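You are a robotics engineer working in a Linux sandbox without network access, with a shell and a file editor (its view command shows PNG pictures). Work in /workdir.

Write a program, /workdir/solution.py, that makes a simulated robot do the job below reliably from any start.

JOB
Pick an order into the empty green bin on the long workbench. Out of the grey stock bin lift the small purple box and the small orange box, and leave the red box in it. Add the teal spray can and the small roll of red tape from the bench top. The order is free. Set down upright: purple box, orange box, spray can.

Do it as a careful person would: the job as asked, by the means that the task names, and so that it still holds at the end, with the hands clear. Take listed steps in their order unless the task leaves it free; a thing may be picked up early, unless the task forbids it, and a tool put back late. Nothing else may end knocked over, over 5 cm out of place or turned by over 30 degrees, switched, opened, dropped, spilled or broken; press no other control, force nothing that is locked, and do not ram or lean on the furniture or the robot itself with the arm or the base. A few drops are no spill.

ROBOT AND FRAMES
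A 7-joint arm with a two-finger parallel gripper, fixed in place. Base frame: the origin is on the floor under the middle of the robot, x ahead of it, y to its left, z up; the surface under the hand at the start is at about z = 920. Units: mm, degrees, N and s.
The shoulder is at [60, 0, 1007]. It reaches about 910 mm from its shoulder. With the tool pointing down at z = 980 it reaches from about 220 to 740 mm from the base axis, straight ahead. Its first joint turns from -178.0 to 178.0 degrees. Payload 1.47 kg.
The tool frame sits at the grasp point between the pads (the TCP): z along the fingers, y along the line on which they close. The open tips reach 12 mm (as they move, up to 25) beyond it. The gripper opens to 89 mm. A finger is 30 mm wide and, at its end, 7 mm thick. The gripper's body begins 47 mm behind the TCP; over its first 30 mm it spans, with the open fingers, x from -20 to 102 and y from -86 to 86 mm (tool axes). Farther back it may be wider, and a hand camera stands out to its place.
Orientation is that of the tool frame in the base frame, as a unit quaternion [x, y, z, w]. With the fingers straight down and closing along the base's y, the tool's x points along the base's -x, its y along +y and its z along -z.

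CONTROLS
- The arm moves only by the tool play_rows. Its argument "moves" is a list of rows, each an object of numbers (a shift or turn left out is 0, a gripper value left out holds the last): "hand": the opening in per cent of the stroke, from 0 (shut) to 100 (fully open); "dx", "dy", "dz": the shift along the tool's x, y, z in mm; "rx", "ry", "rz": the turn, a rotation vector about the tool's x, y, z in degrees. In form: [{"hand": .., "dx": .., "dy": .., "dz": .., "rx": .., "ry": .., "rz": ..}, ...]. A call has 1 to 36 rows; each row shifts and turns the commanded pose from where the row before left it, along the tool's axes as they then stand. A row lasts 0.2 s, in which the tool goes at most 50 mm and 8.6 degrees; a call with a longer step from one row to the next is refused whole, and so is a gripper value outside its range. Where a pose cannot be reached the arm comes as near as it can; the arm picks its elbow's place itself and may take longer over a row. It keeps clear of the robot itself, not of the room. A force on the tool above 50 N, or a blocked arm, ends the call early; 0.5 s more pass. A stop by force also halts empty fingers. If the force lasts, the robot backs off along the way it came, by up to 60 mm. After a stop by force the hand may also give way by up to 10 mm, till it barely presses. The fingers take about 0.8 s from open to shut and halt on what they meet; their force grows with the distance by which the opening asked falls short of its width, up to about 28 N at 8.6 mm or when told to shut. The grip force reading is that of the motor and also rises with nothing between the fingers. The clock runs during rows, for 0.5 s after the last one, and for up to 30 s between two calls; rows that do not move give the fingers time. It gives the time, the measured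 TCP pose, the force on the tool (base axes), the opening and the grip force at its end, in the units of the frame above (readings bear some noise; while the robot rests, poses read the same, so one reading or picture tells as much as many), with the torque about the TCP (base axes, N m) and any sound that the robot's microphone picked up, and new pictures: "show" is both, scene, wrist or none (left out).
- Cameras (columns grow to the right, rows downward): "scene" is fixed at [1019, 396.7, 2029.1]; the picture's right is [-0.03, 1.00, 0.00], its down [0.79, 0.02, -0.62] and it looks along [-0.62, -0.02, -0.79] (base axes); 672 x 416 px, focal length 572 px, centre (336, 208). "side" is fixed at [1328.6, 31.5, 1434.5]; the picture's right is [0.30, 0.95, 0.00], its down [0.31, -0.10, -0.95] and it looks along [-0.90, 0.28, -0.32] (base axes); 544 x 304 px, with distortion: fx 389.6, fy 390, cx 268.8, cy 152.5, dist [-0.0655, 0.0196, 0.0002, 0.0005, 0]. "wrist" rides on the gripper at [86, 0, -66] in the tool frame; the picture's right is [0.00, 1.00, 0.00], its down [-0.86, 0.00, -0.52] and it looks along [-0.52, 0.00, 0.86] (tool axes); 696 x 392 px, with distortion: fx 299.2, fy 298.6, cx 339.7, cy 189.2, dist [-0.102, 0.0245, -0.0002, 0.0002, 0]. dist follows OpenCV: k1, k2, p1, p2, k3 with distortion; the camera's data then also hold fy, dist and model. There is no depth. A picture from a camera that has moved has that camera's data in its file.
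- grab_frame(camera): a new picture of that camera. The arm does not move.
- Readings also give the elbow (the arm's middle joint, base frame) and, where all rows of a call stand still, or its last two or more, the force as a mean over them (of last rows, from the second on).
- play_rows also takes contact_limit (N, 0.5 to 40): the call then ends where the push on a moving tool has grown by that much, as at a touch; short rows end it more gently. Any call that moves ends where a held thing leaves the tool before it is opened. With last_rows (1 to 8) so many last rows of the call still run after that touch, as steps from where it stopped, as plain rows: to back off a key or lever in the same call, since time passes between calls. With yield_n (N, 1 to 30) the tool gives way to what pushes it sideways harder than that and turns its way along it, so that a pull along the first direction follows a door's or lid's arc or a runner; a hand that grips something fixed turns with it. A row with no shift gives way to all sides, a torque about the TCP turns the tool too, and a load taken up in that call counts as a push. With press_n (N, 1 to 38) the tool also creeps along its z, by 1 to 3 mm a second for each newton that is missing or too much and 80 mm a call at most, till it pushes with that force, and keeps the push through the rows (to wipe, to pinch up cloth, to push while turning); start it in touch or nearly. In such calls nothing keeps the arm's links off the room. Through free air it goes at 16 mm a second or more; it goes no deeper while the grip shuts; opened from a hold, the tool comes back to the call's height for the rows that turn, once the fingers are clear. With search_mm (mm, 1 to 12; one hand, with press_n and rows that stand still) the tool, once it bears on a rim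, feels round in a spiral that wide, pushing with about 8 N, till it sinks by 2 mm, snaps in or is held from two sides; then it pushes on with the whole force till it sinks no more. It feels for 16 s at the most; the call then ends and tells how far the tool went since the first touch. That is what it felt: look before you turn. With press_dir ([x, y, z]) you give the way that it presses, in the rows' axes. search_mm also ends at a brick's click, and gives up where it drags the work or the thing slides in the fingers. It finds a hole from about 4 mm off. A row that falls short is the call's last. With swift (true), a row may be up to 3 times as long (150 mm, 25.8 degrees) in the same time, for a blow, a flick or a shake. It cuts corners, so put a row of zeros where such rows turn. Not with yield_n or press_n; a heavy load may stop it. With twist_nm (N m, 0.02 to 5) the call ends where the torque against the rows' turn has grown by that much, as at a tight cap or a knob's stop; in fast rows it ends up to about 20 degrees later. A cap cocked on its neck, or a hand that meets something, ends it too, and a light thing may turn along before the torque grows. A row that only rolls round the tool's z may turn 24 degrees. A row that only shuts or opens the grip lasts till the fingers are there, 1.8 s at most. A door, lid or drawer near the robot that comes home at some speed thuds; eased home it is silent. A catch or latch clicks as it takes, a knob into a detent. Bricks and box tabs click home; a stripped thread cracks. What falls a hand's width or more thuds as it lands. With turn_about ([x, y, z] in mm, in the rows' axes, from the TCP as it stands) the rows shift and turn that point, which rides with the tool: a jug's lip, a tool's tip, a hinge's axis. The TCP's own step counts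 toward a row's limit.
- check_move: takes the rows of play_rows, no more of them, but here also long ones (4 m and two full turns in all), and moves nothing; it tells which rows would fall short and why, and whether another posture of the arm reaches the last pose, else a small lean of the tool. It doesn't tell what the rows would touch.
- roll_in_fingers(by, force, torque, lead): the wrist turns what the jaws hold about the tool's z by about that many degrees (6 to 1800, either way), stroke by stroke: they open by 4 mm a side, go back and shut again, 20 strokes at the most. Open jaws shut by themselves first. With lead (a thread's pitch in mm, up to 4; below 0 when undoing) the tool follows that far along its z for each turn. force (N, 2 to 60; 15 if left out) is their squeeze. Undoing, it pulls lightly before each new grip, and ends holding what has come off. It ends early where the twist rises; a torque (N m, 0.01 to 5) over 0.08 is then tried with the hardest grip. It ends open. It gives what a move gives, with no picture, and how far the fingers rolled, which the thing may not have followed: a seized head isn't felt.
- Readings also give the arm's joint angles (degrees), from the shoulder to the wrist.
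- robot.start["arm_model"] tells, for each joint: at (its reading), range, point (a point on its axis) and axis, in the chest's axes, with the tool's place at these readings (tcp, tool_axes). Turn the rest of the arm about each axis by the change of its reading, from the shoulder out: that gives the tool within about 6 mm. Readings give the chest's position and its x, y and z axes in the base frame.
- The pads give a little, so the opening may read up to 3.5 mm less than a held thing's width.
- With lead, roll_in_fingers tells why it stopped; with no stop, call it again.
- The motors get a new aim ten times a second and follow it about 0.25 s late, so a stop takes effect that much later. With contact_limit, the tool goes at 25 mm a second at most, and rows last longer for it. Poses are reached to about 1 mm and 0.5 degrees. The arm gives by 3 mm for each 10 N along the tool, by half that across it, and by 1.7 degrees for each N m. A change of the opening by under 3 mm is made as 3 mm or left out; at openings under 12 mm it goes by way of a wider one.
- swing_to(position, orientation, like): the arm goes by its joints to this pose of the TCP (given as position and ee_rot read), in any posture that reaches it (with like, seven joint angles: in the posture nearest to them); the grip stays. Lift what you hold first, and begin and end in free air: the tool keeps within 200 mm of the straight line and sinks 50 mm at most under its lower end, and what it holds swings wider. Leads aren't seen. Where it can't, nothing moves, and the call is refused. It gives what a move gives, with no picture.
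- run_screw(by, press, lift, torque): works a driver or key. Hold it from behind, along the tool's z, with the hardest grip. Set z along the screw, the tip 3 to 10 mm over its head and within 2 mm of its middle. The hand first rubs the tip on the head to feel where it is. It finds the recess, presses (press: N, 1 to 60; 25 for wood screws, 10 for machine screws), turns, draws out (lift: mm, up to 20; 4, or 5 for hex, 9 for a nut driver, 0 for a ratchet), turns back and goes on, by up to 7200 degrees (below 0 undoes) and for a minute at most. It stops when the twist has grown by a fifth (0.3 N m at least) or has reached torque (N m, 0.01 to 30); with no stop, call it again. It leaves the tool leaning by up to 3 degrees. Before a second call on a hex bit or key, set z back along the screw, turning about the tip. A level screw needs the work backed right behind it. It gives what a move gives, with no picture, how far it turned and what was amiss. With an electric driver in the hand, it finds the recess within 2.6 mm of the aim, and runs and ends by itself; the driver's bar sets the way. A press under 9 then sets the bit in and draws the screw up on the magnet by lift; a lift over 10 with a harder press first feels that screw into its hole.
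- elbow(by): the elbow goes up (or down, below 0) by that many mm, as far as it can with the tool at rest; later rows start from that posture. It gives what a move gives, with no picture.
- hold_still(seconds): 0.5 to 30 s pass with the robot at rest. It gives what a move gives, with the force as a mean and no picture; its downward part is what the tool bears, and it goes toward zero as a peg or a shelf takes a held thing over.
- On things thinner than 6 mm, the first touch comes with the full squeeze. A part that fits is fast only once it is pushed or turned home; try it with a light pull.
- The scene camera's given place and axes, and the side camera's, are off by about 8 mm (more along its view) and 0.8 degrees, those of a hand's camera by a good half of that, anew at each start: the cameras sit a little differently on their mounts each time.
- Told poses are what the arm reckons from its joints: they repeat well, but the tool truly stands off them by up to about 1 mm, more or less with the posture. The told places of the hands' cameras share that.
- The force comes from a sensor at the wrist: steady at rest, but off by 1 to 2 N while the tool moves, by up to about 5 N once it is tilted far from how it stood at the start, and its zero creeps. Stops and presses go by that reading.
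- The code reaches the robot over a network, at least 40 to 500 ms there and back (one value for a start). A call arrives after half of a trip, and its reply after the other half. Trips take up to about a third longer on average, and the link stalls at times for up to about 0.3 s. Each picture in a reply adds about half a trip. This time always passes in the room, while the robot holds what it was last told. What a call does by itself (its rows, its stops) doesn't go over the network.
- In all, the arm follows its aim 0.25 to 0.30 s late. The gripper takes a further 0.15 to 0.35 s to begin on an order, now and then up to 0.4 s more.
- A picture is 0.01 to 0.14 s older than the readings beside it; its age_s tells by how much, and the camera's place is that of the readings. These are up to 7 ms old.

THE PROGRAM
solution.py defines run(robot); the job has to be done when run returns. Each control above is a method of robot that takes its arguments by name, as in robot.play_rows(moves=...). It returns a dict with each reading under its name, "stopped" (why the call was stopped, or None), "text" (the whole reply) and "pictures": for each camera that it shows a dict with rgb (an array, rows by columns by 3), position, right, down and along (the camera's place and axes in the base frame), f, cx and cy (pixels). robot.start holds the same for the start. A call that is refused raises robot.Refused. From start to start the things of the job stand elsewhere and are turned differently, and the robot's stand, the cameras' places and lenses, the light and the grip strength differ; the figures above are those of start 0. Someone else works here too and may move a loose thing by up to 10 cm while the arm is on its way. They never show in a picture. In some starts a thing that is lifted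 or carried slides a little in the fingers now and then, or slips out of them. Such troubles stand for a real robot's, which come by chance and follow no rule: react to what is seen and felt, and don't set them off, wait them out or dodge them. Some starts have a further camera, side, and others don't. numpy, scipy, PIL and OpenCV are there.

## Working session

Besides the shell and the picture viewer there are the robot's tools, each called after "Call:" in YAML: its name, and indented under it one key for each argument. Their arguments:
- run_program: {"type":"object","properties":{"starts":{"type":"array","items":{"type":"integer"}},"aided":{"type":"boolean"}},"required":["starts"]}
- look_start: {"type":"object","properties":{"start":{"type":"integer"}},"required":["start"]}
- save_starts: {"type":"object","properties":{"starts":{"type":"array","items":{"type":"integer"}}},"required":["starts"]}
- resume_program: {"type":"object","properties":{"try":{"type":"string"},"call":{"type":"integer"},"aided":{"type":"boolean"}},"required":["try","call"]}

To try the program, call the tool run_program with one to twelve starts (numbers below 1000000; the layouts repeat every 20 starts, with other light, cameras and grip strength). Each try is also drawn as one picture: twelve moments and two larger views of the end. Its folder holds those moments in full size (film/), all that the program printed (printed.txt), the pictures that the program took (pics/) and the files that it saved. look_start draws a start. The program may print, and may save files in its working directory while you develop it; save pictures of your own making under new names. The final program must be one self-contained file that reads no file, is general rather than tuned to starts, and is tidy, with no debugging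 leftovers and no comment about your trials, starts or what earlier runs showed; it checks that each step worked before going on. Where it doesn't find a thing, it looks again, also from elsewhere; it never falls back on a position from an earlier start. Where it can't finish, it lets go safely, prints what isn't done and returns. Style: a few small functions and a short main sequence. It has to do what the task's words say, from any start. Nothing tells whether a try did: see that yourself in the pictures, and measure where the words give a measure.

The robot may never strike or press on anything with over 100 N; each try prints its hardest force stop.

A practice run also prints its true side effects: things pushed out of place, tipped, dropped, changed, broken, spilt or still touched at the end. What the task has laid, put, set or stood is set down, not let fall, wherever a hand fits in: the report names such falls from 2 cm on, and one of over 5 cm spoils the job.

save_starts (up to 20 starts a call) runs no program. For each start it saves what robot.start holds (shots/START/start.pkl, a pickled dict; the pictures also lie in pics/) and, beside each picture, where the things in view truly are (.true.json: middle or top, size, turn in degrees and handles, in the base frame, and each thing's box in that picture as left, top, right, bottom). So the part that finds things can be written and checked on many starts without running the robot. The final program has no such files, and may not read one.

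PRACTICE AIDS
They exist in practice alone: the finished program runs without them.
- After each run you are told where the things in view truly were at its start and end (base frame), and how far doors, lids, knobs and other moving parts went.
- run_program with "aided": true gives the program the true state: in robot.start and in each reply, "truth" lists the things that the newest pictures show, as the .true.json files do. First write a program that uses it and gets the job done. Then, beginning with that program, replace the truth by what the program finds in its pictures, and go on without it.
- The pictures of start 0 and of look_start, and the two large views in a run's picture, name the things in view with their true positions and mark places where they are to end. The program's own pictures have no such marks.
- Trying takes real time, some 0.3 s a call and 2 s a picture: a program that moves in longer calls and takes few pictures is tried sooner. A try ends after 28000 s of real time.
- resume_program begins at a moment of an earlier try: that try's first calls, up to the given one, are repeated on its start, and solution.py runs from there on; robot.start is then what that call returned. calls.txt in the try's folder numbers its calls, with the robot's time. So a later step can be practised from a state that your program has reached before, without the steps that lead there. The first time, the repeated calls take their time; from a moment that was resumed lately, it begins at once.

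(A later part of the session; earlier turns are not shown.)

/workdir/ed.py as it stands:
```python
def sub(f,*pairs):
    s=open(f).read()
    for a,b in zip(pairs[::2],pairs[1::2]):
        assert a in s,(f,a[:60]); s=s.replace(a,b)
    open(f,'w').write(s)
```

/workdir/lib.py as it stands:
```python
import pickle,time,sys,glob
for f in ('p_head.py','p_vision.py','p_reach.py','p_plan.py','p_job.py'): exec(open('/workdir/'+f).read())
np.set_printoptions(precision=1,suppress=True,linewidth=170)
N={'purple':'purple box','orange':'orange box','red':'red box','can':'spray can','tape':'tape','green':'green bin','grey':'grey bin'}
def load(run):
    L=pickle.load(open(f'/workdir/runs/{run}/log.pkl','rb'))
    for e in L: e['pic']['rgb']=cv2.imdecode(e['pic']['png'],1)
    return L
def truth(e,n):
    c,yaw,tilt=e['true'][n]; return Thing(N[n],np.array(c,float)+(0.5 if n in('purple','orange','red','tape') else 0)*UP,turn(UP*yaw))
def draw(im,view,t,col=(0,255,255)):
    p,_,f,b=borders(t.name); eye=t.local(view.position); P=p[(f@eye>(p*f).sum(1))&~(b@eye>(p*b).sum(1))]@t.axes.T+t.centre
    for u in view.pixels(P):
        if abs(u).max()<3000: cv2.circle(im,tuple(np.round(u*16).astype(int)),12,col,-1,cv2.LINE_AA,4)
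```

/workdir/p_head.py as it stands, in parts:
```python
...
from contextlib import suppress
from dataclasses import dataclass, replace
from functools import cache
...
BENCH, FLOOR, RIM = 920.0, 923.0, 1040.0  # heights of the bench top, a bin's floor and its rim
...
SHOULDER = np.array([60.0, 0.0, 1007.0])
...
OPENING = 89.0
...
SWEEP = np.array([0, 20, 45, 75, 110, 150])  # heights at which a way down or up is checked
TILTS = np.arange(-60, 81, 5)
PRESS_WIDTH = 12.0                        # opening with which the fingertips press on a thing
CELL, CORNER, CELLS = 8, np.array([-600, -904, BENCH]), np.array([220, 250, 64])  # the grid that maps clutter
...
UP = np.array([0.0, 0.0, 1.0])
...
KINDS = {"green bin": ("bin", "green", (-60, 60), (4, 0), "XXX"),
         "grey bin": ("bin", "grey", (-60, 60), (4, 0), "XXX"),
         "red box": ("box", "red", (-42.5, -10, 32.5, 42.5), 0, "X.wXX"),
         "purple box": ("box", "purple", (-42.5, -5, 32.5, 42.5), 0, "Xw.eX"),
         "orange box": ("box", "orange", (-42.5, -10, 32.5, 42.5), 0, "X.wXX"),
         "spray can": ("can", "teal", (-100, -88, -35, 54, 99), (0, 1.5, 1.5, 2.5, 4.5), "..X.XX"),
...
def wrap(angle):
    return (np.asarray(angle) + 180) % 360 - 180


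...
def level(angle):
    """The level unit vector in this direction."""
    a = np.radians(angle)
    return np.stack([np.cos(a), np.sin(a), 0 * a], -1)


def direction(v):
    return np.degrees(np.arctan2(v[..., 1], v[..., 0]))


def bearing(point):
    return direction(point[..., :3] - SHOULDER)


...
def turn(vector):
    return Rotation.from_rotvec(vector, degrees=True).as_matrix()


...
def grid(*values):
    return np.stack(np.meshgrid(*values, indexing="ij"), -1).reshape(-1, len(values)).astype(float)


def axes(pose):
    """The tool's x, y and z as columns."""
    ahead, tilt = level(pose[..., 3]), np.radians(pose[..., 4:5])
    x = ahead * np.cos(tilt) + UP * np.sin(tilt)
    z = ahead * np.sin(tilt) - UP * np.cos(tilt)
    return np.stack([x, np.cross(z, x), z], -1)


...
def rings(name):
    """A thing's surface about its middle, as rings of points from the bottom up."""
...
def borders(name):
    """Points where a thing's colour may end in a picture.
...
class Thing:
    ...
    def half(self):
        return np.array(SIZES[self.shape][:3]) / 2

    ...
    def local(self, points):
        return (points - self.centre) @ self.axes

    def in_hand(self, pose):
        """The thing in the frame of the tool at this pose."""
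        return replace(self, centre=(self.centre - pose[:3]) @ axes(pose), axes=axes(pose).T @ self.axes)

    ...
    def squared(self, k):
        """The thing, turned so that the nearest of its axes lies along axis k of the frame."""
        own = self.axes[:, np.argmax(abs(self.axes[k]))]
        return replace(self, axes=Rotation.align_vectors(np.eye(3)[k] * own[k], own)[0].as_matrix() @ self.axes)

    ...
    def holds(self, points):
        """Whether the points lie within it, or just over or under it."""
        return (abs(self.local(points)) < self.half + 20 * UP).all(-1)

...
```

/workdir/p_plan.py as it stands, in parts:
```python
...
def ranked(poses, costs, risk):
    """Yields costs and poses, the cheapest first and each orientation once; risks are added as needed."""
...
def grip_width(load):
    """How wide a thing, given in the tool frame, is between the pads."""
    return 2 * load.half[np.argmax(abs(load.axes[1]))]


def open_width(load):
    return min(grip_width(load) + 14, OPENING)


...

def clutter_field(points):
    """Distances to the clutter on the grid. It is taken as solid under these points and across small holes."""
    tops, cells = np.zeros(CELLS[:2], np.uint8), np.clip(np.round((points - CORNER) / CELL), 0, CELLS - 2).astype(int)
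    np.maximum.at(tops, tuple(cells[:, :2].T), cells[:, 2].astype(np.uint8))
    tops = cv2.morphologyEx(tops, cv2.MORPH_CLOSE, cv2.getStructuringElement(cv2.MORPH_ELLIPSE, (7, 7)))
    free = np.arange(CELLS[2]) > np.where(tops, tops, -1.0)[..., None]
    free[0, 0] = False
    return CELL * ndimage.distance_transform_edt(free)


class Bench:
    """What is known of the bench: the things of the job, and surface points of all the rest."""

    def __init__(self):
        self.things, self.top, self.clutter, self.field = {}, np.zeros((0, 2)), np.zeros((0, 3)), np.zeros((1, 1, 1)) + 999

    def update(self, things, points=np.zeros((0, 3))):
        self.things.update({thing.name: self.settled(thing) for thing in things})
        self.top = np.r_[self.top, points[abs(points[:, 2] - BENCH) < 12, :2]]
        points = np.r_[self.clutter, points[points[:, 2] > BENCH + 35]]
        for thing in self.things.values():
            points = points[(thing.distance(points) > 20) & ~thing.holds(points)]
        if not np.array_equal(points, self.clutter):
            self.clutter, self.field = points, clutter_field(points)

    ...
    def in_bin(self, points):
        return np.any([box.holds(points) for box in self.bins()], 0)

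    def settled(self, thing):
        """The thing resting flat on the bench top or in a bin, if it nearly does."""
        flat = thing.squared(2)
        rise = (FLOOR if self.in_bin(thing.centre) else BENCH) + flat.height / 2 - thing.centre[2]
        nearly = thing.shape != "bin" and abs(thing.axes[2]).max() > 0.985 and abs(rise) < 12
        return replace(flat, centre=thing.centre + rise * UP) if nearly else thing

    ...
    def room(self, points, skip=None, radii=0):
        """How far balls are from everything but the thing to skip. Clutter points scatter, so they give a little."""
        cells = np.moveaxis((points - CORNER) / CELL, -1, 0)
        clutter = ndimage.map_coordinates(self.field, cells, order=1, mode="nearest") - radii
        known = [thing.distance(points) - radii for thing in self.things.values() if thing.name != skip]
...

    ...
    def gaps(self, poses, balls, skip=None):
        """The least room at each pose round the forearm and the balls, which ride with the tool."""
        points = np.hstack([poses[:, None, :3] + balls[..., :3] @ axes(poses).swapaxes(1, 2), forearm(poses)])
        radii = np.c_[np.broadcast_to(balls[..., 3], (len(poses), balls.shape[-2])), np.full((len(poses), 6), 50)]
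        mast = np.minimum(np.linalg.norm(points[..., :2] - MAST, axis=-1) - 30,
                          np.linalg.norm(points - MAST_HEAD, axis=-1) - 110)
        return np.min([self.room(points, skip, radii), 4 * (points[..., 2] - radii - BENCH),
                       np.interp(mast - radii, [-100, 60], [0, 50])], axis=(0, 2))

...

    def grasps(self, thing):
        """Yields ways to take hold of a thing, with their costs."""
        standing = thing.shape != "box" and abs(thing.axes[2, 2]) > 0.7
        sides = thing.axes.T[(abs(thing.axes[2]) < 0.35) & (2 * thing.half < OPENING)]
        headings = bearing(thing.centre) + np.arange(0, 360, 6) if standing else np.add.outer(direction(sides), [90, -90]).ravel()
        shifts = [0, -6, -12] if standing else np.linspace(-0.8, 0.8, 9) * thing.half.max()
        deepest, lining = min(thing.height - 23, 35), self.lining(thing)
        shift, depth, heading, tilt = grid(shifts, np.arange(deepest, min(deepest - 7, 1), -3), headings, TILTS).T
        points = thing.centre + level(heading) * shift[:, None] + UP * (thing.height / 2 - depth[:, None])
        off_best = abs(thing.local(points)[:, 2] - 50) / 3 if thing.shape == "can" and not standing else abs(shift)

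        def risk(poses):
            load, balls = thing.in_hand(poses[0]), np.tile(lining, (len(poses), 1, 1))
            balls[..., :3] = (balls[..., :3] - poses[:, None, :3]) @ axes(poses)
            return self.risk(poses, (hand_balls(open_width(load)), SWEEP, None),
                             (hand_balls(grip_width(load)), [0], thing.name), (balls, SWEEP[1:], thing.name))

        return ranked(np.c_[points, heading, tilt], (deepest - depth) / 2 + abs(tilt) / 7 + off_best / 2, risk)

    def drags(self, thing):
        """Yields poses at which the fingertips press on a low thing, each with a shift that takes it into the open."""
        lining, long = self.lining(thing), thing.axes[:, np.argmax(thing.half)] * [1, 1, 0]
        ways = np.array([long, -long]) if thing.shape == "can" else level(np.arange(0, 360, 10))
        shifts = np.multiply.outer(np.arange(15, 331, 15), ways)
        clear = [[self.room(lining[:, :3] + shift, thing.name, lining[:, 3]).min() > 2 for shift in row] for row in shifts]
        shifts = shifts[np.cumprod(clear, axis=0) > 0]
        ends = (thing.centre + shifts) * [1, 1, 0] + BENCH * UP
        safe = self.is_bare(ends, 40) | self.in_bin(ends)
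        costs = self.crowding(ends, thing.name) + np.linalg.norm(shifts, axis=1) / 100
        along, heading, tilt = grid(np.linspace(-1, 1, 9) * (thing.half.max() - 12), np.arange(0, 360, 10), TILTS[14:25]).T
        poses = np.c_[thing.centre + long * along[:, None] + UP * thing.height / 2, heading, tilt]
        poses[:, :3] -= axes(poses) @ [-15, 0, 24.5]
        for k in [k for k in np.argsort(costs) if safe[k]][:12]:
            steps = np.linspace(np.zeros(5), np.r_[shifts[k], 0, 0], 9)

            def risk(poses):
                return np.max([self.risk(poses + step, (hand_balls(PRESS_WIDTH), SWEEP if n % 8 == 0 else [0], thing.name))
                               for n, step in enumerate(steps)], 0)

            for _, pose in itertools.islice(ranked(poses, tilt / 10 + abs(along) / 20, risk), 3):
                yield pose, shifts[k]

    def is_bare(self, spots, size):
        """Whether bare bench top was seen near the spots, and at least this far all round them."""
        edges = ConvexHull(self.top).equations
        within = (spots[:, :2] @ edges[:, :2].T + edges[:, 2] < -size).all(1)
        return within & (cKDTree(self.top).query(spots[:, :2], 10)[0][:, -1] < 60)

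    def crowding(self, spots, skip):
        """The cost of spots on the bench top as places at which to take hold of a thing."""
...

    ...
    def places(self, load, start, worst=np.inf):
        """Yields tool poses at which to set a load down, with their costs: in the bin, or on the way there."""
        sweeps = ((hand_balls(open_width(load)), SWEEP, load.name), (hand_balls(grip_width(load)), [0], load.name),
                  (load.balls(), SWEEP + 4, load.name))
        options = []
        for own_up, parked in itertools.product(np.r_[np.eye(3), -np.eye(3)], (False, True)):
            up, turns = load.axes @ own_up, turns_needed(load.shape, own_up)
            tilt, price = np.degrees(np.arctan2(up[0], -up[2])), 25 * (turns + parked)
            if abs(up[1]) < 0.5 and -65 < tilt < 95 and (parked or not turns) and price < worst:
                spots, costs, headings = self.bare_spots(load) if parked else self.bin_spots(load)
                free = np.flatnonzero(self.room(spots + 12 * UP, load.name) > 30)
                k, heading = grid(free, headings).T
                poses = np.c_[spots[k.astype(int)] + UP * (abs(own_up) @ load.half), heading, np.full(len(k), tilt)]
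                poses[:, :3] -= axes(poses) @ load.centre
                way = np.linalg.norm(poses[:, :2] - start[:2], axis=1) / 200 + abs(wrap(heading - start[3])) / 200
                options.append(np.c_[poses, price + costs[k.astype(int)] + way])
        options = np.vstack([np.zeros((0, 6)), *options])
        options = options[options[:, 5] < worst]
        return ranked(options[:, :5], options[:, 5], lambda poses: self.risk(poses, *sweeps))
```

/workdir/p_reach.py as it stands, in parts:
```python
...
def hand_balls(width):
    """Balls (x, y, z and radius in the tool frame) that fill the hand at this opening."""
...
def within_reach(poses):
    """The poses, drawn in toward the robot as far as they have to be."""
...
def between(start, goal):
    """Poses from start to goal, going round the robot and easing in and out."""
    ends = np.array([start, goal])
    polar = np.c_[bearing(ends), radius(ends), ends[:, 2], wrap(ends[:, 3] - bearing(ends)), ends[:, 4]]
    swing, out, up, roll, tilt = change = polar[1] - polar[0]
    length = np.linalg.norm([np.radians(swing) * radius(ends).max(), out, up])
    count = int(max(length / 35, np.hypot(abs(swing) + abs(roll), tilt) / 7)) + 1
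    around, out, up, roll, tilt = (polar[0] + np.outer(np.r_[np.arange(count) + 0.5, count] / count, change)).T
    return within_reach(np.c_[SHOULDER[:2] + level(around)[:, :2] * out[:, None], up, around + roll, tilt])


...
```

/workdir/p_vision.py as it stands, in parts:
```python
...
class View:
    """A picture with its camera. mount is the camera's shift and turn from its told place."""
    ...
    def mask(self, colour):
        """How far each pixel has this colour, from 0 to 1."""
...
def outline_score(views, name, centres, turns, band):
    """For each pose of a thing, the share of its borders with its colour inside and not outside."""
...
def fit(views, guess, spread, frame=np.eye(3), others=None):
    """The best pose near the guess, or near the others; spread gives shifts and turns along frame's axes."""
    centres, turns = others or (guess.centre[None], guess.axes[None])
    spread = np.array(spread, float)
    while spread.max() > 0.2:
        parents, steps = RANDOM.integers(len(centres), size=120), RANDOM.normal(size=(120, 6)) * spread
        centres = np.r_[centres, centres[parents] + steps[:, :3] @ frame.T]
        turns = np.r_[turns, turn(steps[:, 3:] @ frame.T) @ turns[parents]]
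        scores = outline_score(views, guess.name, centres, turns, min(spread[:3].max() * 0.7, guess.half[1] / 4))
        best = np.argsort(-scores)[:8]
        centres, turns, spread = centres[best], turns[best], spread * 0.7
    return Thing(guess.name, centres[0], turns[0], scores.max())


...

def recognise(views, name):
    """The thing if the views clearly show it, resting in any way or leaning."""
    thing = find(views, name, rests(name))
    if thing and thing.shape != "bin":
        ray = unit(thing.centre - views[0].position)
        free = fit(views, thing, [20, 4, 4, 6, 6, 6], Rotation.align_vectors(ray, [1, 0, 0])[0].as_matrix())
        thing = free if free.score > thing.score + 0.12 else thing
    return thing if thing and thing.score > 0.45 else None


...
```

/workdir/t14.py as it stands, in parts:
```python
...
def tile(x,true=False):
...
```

View /workdir/v/s.png

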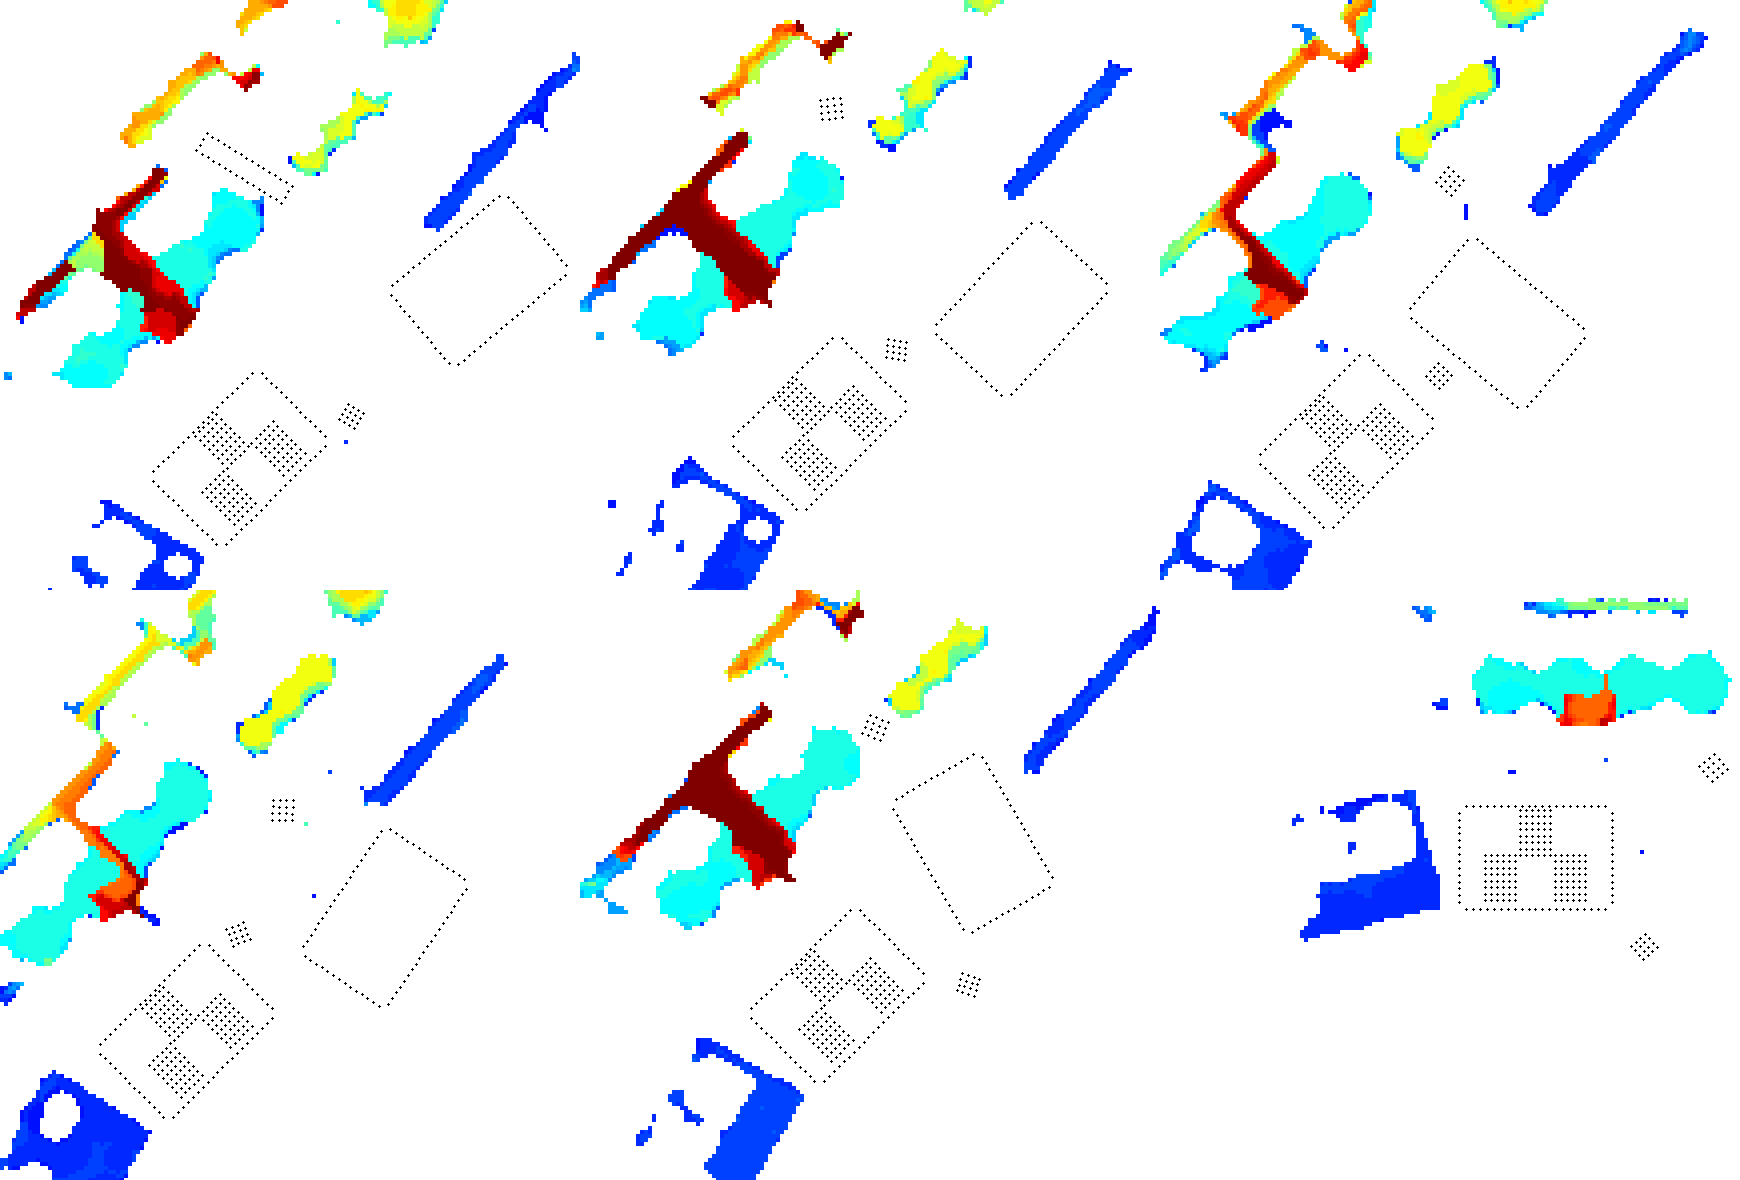

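```bash
cd /workdir && export OMP_NUM_THREADS=1 && python - <<'E'
from ed import sub
s=open('p_plan.py').read()
a=s.index('    def grasps(self, thing):'); b=s.index('    def is_bare(')
s=s[:a]+'''    def grasps(self, thing):
        """Yields ways to take hold of a thing, with their costs."""
        lining = self.lining(thing)

        def risk(poses):
            load, balls = thing.in_hand(poses[0]), np.tile(lining, (len(poses), 1, 1))
            balls[..., :3] = (balls[..., :3] - poses[:, None, :3]) @ axes(poses)
            return self.risk(poses, (hand_balls(open_width(load)), SWEEP, None),
                             (hand_balls(grip_width(load)), [0], thing.name), (balls, SWEEP[1:], thing.name))

        return heapq.merge(*(ranked(poses, costs, risk) for poses, costs in holds(thing)), key=lambda pair: pair[0])

    def open_spots(self, thing, worst):
        """Yields shifts along the surface that take a thing to where a grasp costs less than worst."""
        lining, long = self.lining(thing), thing.axes[:, 2] * [1, 1, 0]
        ways = np.array([long, -long]) if thing.shape == "can" else level(np.arange(0, 360, 10))
        shifts = np.multiply.outer(np.arange(10, 331, 10), ways)
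        clear = self.room(lining[:, :3] + shifts[:, :, None], thing.name, lining[:, 3]).min(2) > 2
        shifts = shifts[np.cumprod(clear, axis=0) > 0]
        ends = (thing.centre + shifts) * [1, 1, 0] + BENCH * UP
        plain = [pose for poses, costs in holds(thing) for pose in poses[costs < costs.min() + 0.1]]
        gaps = [self.gaps(pose + np.c_[shifts, 0 * shifts[:, :2]], hand_balls(OPENING), thing.name) for pose in plain]
        costs = self.crowding(ends, thing.name) + np.linalg.norm(shifts, axis=1) / 100 - np.minimum(np.max(gaps, 0), 15)
        safe = self.is_bare(ends, 40) | self.in_bin(ends)
        for shift in shifts[safe][np.argsort(costs[safe])[:24:3]]:
            moved = replace(thing, centre=thing.centre + shift)
            if next(replace(self, things={**self.things, thing.name: moved}).grasps(moved), [np.inf])[0] < worst:
                yield shift

    def presses(self, thing, shift):
        """Yields poses at which the fingertips press on top of a thing and can take it along by this shift."""
        long = np.argmax(thing.half * (abs(thing.axes[2]) < 0.5))
        along, heading, tilt = grid(np.linspace(-1, 1, 9), np.arange(0, 360, 10), np.arange(10, 61, 5)).T
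        points = thing.centre + np.outer(along, thing.axes[:, long]) * (thing.half[long] - 12) + UP * thing.height / 2
        poses, balls = np.c_[points, heading, tilt], hand_balls(PRESS_WIDTH)
        poses[:, :3] -= axes(poses) @ [-15, 0, 24.5]
        costs = tilt / 10 + abs(along) * (4 if thing.shape == "can" else 20)
        return ranked(poses, costs, lambda some: np.max(
            [self.risk(some + np.r_[shift * k / 8, 0, 0], (balls, [0] if k % 8 else SWEEP, thing.name)) for k in range(9)], 0))

'''+s[b:]
s=s.replace('''def clutter_field(points):''','''def holds(thing):
    """Yields, for each pair of sides by which a thing can be gripped, tool poses and their costs."""
    flat = thing.squared(2)
    up, deepest = thing.axes @ flat.axes[2], min(flat.height - 23, 35)
    sides = thing.axes.T[(abs(thing.axes[2]) < 0.35) & (2 * thing.half < OPENING)]
    options = [(direction(side) + [90, -90], np.linspace(-0.8, 0.8, 9) * thing.half.max()) for side in sides]
    if thing.shape != "box" and abs(thing.axes[2, 2]) > 0.99:
        options = [(bearing(thing.centre) + np.arange(0, 360, 6), [0, -6, -12])]
    for headings, shifts in options:
        shift, depth, heading, tilt = grid(shifts, np.arange(deepest, min(deepest - 7, -2), -3), headings, TILTS).T
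        points = thing.centre + np.cross(level(heading + 90), up) * shift[:, None] + np.outer(flat.height / 2 - depth, up)
        lying = thing.shape == "can" and abs(thing.axes[2, 2]) < 0.7
        off_best = abs(thing.local(points)[:, 2] - 50) / 3 if lying else abs(shift)
        yield np.c_[points, heading, tilt], (deepest - depth) / 2 + abs(tilt) / 7 + off_best / 2


def clutter_field(points):''')
s=s.replace('direction(side) + [90, -90]','direction(side) + np.array([90, -90])')
open('p_plan.py','w').write(s)
sub('p_plan.py','''class Bench:
    """What is known of the bench: the things of the job, and surface points of all the rest."""

    def __init__(self):
        self.things, self.top, self.clutter, self.field = {}, np.zeros((0, 2)), np.zeros((0, 3)), np.zeros((1, 1, 1)) + 999
''','''class Bench:
    """What is known of the bench: the things of the job, points on its top, and points on all other clutter."""

    def __init__(self):
        self.things, self.top, self.clutter = {}, np.zeros((0, 2)), np.zeros((0, 3))
        self.field = clutter_field(self.clutter)
''','''            if next(replace(self, things={**self.things, thing.name: moved}).grasps(moved), [np.inf])[0] < worst:''',
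'''            trial = copy(self)
            trial.things = {**self.things, thing.name: moved}
            if next(trial.grasps(moved), [np.inf])[0] < worst:''',
'''    free = np.arange(CELLS[2]) > np.where(tops, tops, -1.0)[..., None]''','''    tops = cv2.medianBlur(tops, 3)
    free = np.arange(CELLS[2]) > np.where(tops, tops, -1.0)[..., None]''',
'''                way = np.linalg.norm(poses[:, :2] - start[:2], axis=1) / 200 + abs(wrap(heading - start[3])) / 200
''','''                roll = abs(wrap(heading - bearing(poses)) - wrap(start[3] - bearing(start)))
                way = np.linalg.norm(poses[:, :2] - start[:2], axis=1) / 200 + roll * (1 + (tilt / 11) ** 2) / 200
''',
'''        flat = thing.squared(2)
        rise''','''        if thing.shape in ("can", "tape"):
            axis = thing.axes[:, 2]
            thing = replace(thing, axes=axes(np.r_[0, 0, 0, direction(axis), np.degrees(np.arccos(-axis[2].clip(-1, 1)))]))
        flat = thing.squared(2)
        rise''',
'np.full((len(poses), 6), 50)]','np.full((len(poses), 6), 52)]')
sub('p_head.py','from dataclasses','from copy import copy\nfrom dataclasses')
sub('p_reach.py','''    return within_reach(np.c_[SHOULDER[:2] + level(around)[:, :2] * out[:, None], up, around + roll, tilt])''',
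'''    return within_reach(np.c_[SHOULDER[:2] + level(around)[:, :2] * out[:, None], up, around + roll, tilt])''')
sub('p_vision.py','''def recognise(views, name):''','''def loosened(views, thing, spread, frame):
    """The thing fitted with more freedom, if that fits much better."""
    free = fit(views, thing, spread, frame)
    return free if free.score > thing.score + 0.12 else thing


def recognise(views, name):''','''        free = fit(views, thing, [20, 4, 4, 6, 6, 6], Rotation.align_vectors(ray, [1, 0, 0])[0].as_matrix())
        thing = free if free.score > thing.score + 0.12 else thing
''','''        thing = loosened(views, thing, [20, 4, 4, 6, 6, 6], Rotation.align_vectors(ray, [1, 0, 0])[0].as_matrix())
''')
E
cat > t31.py <<'E'
from lib import *
# in-hand can: score at the true pose, shift-only fit, pivot fit
for run in ('019_start22','019_start23','019_start39','019_start35','019_start43'):
    L=load(run)
    for e in L:
        if e['cam']=='wrist' and e['tag'].endswith('can') and 55<e['w']<68:
            v=View(e['pic'],e['mount']); c,yaw,tilt=e['true']['can']; R=e['R']
            ts=[Thing('spray can',np.array(c,float),turn(R[:,1]*s*tilt)) for s in (1,-1)]
            t=max(ts,key=lambda t:-np.linalg.norm(t.local(e['p'])[:2])+t.local(e['p'])[2]*.1)
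            a=fit([v],t,[6,1.5,8,0,0,0],R); b=fit([v],a,[4,1,6,0,6,0],R)
            print(run,e['n'],'tilt',tilt,'TCP in can',t.local(e['p']),'shift s%.2f'%a.score,(a.centre-t.centre)@R,'pivot s%.2f'%b.score,(b.centre-t.centre)@R,'%.0f'%np.degrees(np.arccos(b.axes[:,2]@t.axes[:,2])))
E
python t31.py
```

```text
019_start22 316 tilt 90 TCP in can [ 0.7  0.5 22.2] shift s0.22 [ 1.9 -0.3  1.4] pivot s0.30 [ 0.1  1.9 -4. ] 3
019_start22 321 tilt 78 TCP in can [-1.6 -1.3 22.3] shift s0.21 [-12.1  -0.3   8. ] pivot s0.25 [-11.1  -0.5   5.8] 4
019_start22 346 tilt 90 TCP in can [ 0.1  0.  42.2] shift s0.41 [-1.2  0.5  1.7] pivot s0.41 [-0.6  0.2  6.6] 4
019_start22 352 tilt 3 TCP in can [ 0.4  0.  41.6] shift s0.57 [-1.2 -0.6  1.9] pivot s0.54 [ 0.4 -0.6 11.9] 8
019_start22 356 tilt 9 TCP in can [-0.2 -0.4 42. ] shift s0.58 [-1.3 -0.5  1.8] pivot s0.56 [-0.8 -0.5  5.7] 3
019_start22 358 tilt 9 TCP in can [ 0.1 -0.2 41.7] shift s0.58 [-1.2 -0.8  2.2] pivot s0.58 [-1.1 -0.8  4. ] 1
019_start22 362 tilt 7 TCP in can [-0.2  0.  41.1] shift s0.57 [-1.9 -0.7  1.6] pivot s0.55 [-1.3 -0.7  7. ] 4
019_start22 364 tilt 6 TCP in can [ 0.2  0.2 45.5] shift s0.56 [-0.8 -1.   2. ] pivot s0.55 [ 0.9 -1.  10.6] 7
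019_start22 368 tilt 8 TCP in can [-0.3  0.5 45.8] shift s0.56 [-1.  -1.1  1.7] pivot s0.56 [-0.7 -1.1  4.4] 2
019_start22 370 tilt 7 TCP in can [-0.7  0.7 45.5] shift s0.56 [-1.  -1.4  1.4] pivot s0.55 [ 0.1 -1.4  8. ] 6
019_start22 374 tilt 17 TCP in can [-0.7 -0.2 45.4] shift s0.55 [-1.4 -0.4  0.4] pivot s0.57 [-0.6 -0.4  6.6] 5
019_start22 376 tilt 17 TCP in can [-0.7  0.4 45.6] shift s0.57 [-1.6 -0.8  0.7] pivot s0.57 [-0.3 -0.9  8.8] 7
019_start22 380 tilt 11 TCP in can [-0.5  0.4 45.8] shift s0.57 [-1.1 -0.8  1.2] pivot s0.57 [ 0.6 -1.  10. ] 7
019_start22 382 tilt 10 TCP in can [-0.3 -0.3 45.2] shift s0.58 [-1.4 -0.4  1.9] pivot s0.56 [ 0.1 -0.5 11. ] 7
019_start22 416 tilt 90 TCP in can [ 0.8 -0.1 42.4] shift s0.40 [-1.7  1.1  2. ] pivot s0.40 [-1.6  1.   2.5] 0
019_start22 422 tilt 2 TCP in can [-0.6 -1.4 42.6] shift s0.52 [-1.4  0.6  0.2] pivot s0.59 [0.1 0.5 9. ] 9
019_start22 427 tilt 7 TCP in can [ 0.4  0.7 42.9] shift s0.53 [-0.5  0.4  2.8] pivot s0.60 [0.7 0.1 8. ] 5
019_start22 429 tilt 7 TCP in can [ 0.6  0.8 41.8] shift s0.54 [-1.2 -0.   2.5] pivot s0.62 [-0.2 -0.1  8.9] 6
019_start22 434 tilt 13 TCP in can [ 0.8  0.1 42.2] shift s0.53 [-1.2  0.7  2.3] pivot s0.59 [-0.2  0.5  8.5] 5
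019_start23 390 tilt 0 TCP in can [ 1.8  0.2 64.5] shift s0.33 [ 1.9 -1.   1.3] pivot s0.33 [ 1.8 -0.9  1.4] 0
019_start23 395 tilt 1 TCP in can [ 0.2 -0.5 64.8] shift s0.25 [ 1.9 -0.6  1.1] pivot s0.40 [ 2.2 -1.   2.2] 2
019_start23 399 tilt 2 TCP in can [-1.1 -1.3 64.8] shift s0.20 [12.2 -0.8  8. ] pivot s0.39 [ 1.5 -0.7  2.3] 4
019_start23 401 tilt 2 TCP in can [-0.6 -1.3 69. ] shift s0.24 [-0.2 -0.4  0.5] pivot s0.41 [ 1.3 -1.3  1.8] 4
019_start39 265 tilt 1 TCP in can [-0.8  1.9 97.9] shift s0.46 [ 1.1 -3.4  1.5] pivot s0.47 [-7.8 -3.6 -1.7] 6
019_start39 294 tilt 0 TCP in can [-1.1 -0.8 68.8] shift s0.21 [ 1.  -1.9  3.2] pivot s0.22 [-0.2 -2.   2.7] 1
019_start39 299 tilt 0 TCP in can [-1.  0. 69.] shift s0.20 [ 1.9 -2.4  2.5] pivot s0.21 [-3.8 -2.4  0.4] 3
019_start35 178 tilt 0 TCP in can [-0.4  1.1 73.3] shift s0.64 [ 0.5 -1.7  0.3] pivot s0.63 [-2.8 -1.8 -3.2] 3
019_start35 183 tilt 1 TCP in can [-0.7  0.  73.3] shift s0.54 [-0.7 -1.2  1.3] pivot s0.56 [-6.  -1.4 -4.3] 5
019_start43 275 tilt 0 TCP in can [ 0.3  1.2 66. ] shift s0.33 [ 0.6 -0.9  1.1] pivot s0.21 [-10.2  -0.4   5.5] 13
019_start43 280 tilt 1 TCP in can [-0.   0.6 65.3] shift s0.24 [-0.7  0.6 30.7] pivot s0.29 [-3.7 -0.  36.3] 1
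```

```bash
cd /workdir && export OMP_NUM_THREADS=1 && python - <<'E'
from ed import sub
sub('p_vision.py','min(spread[:3].max() * 0.7, guess.half[1] / 4)','np.clip(spread[:3].max() * 0.7, 1, guess.half[1] / 4)')
E
python t31.py | cut -c5- | awk 'NR<5||NR>14'; cat > t32.py <<'E'
from lib import *
ims=[]
for run,n in (('019_start22',316),('019_start22',422),('019_start39',294),('019_start43',280)):
    e=[e for e in load(run) if e['n']==n][0]; v=View(e['pic'],e['mount']); c,yaw,tilt=e['true']['can']; R=e['R']
    ts=[Thing('spray can',np.array(c,float),turn(R[:,1]*s*tilt)) for s in (1,-1)]
    t=max(ts,key=lambda t:-np.linalg.norm(t.local(e['p'])[:2])+t.local(e['p'])[2]*.1); t=fit([v],t,[2,1.5,2,0,0,0],R)
    im=v.rgb[:,:,::-1].copy(); im[v.mask('teal')<.5]//=2; draw(im,v,t,(0,0,255)); ims.append(im[:,100:600])
cv2.imwrite('v/s.png',np.vstack([np.hstack(ims[:2]),np.hstack(ims[2:])]))
E
python t32.py
```

```text
start22 316 tilt 90 TCP in can [ 0.7  0.5 22.2] shift s0.30 [2.3 0.5 1.7] pivot s0.47 [-0.1  3.4 -5.4] 4
start22 321 tilt 78 TCP in can [-1.6 -1.3 22.3] shift s0.32 [-11.7   2.6   2.4] pivot s0.32 [-9.6  2.8 18.1] 16
start22 346 tilt 90 TCP in can [ 0.1  0.  42.2] shift s0.49 [-1.5  0.8  0.8] pivot s0.49 [-1.6  0.9  0.7] 0
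start22 352 tilt 3 TCP in can [ 0.4  0.  41.6] shift s0.62 [-1.1 -0.3  0.3] pivot s0.69 [ 0.3 -0.1 11.4] 8
start22 416 tilt 90 TCP in can [ 0.8 -0.1 42.4] shift s0.53 [-1.9  1.9  0.9] pivot s0.54 [-1.7  1.5 -2.5] 2
start22 422 tilt 2 TCP in can [-0.6 -1.4 42.6] shift s0.59 [-1.2  0.7 -1.7] pivot s0.71 [ 0.3  0.6 10.7] 11
start22 427 tilt 7 TCP in can [ 0.4  0.7 42.9] shift s0.66 [-0.1  0.1  0.2] pivot s0.70 [ 0.9  0.4 10. ] 7
start22 429 tilt 7 TCP in can [ 0.6  0.8 41.8] shift s0.64 [-0.9 -0.1 -0.3] pivot s0.70 [-0.1 -0.1 10. ] 7
start22 434 tilt 13 TCP in can [ 0.8  0.1 42.2] shift s0.66 [-0.9  0.5 -0.3] pivot s0.71 [ 0.4  0.5 11.1] 8
start23 390 tilt 0 TCP in can [ 1.8  0.2 64.5] shift s0.38 [ 2.4 -1.5  0.9] pivot s0.38 [ 2.4 -1.5  0.9] 0
start23 395 tilt 1 TCP in can [ 0.2 -0.5 64.8] shift s0.28 [ 1.2 -0.8  2.1] pivot s0.44 [ 2.3 -1.   2.1] 3
start23 399 tilt 2 TCP in can [-1.1 -1.3 64.8] shift s0.27 [13.  -0.8  6.4] pivot s0.43 [ 2.8 -0.9  0.2] 4
start23 401 tilt 2 TCP in can [-0.6 -1.3 69. ] shift s0.28 [-0.4 -0.3  1. ] pivot s0.44 [ 1.5 -1.1  1.5] 4
start39 265 tilt 1 TCP in can [-0.8  1.9 97.9] shift s0.54 [ 1.2 -3.1  1.6] pivot s0.55 [-6.6 -3.4 -2.1] 6
start39 294 tilt 0 TCP in can [-1.1 -0.8 68.8] shift s0.30 [ 2.1 -1.3  3.4] pivot s0.31 [-6.5 -1.2 -0.6] 5
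start39 299 tilt 0 TCP in can [-1.  0. 69.] shift s0.30 [ 2.4 -2.3  3.3] pivot s0.30 [-2.9 -2.1  0.6] 3
start35 178 tilt 0 TCP in can [-0.4  1.1 73.3] shift s0.73 [ 0.5 -1.6  0.4] pivot s0.73 [ 5.7 -1.6  5.5] 4
start35 183 tilt 1 TCP in can [-0.7  0.  73.3] shift s0.71 [ 0.2 -1.   0.3] pivot s0.72 [ 3.4 -1.   3.2] 3
start43 275 tilt 0 TCP in can [ 0.3  1.2 66. ] shift s0.36 [-0.5  0.9  2.6] pivot s0.40 [ 2.4 -0.5 -1.4] 1
start43 280 tilt 1 TCP in can [-0.   0.6 65.3] shift s0.31 [ 0.4  0.9 28.6] pivot s0.34 [-2.6 -0.2 33.1] 0
```

View /workdir/v/s.png

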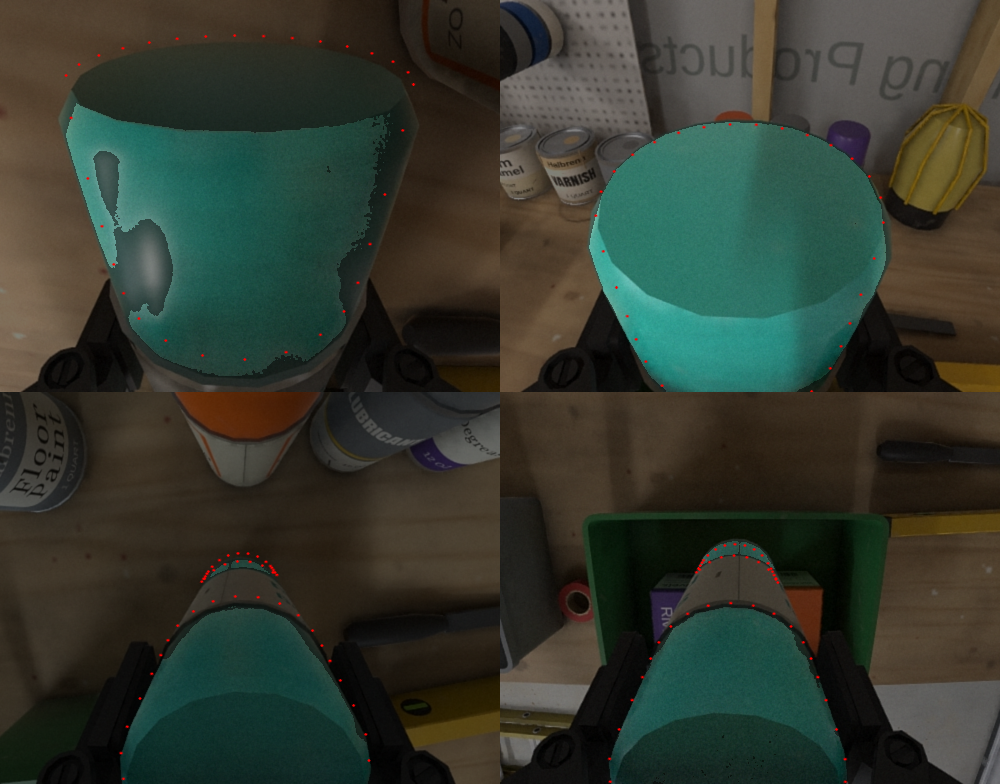

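```bash
cd /workdir && export OMP_NUM_THREADS=1 && cat > t33.py <<'E'
from lib import *
import lib
D=[]
for run in ('019_start22','019_start23','019_start39','019_start35','019_start43','019_start26'):
    L=load(run); k=0
    for e in L:
        if e['cam']=='wrist' and e['tag'] in('approach_can','deliver_can'):
            v=View(e['pic'],e['mount']); c,yaw,tilt=e['true']['can']; R=e['R']; c=np.array(c,float)
            if tilt>45 and e['w']>68: continue
            ts=[Thing('spray can',c,turn(R[:,1]*s*tilt)) for s in (1,-1)]
            t=max(ts,key=lambda t:-np.linalg.norm(t.local(e['p'])[:2])+t.local(e['p'])[2]*.1); k+=1
            if k<6 or (run.endswith('22') and k%3==0): D.append((v,t))
print(len(D))
O=grid(*[(-2.4,-1.2,0,1.2,2.4)]*3)
def total(x):
    KINDS['spray can']=("can","teal",(-100,x[0],x[1],x[2],x[3],100),(0,x[4],x[4],x[5],x[6],x[7]),"..X.XXX"); rings.cache_clear(); borders.cache_clear()
    return np.mean([outline_score([v],'spray can',t.centre+O,np.tile(t.axes,(len(O),1,1)),1.).max() for v,t in D])
x=np.array([-88,-35,54,97,1.5,2.5,4,5.]); best=total(x); print(best)
for step in (2,2,1,1,.5):
    for i in range(8):
        for s in (1,-1):
            while True:
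                y=x.copy(); y[i]+=s*step*(.5 if i>3 else 1)
                if y[3]>99.5: break
                f=total(y)
                if f<=best: break
                x,best=y,f
    print(x,round(best,3))
E
python t33.py
```

```text
34
0.5026591620857901
[-86.  -39.   52.   99.   -4.5   3.5   4.    5. ] 0.524
[-86.  -37.   54.   99.   -1.5   3.5   4.    5. ] 0.527
[-86.  -37.   54.   99.   -2.    3.5   4.    5. ] 0.527
[-86.  -37.   54.   99.   -2.    3.5   4.    5. ] 0.527
[-86.  -37.   54.   99.   -1.8   3.2   4.    5. ] 0.527
```

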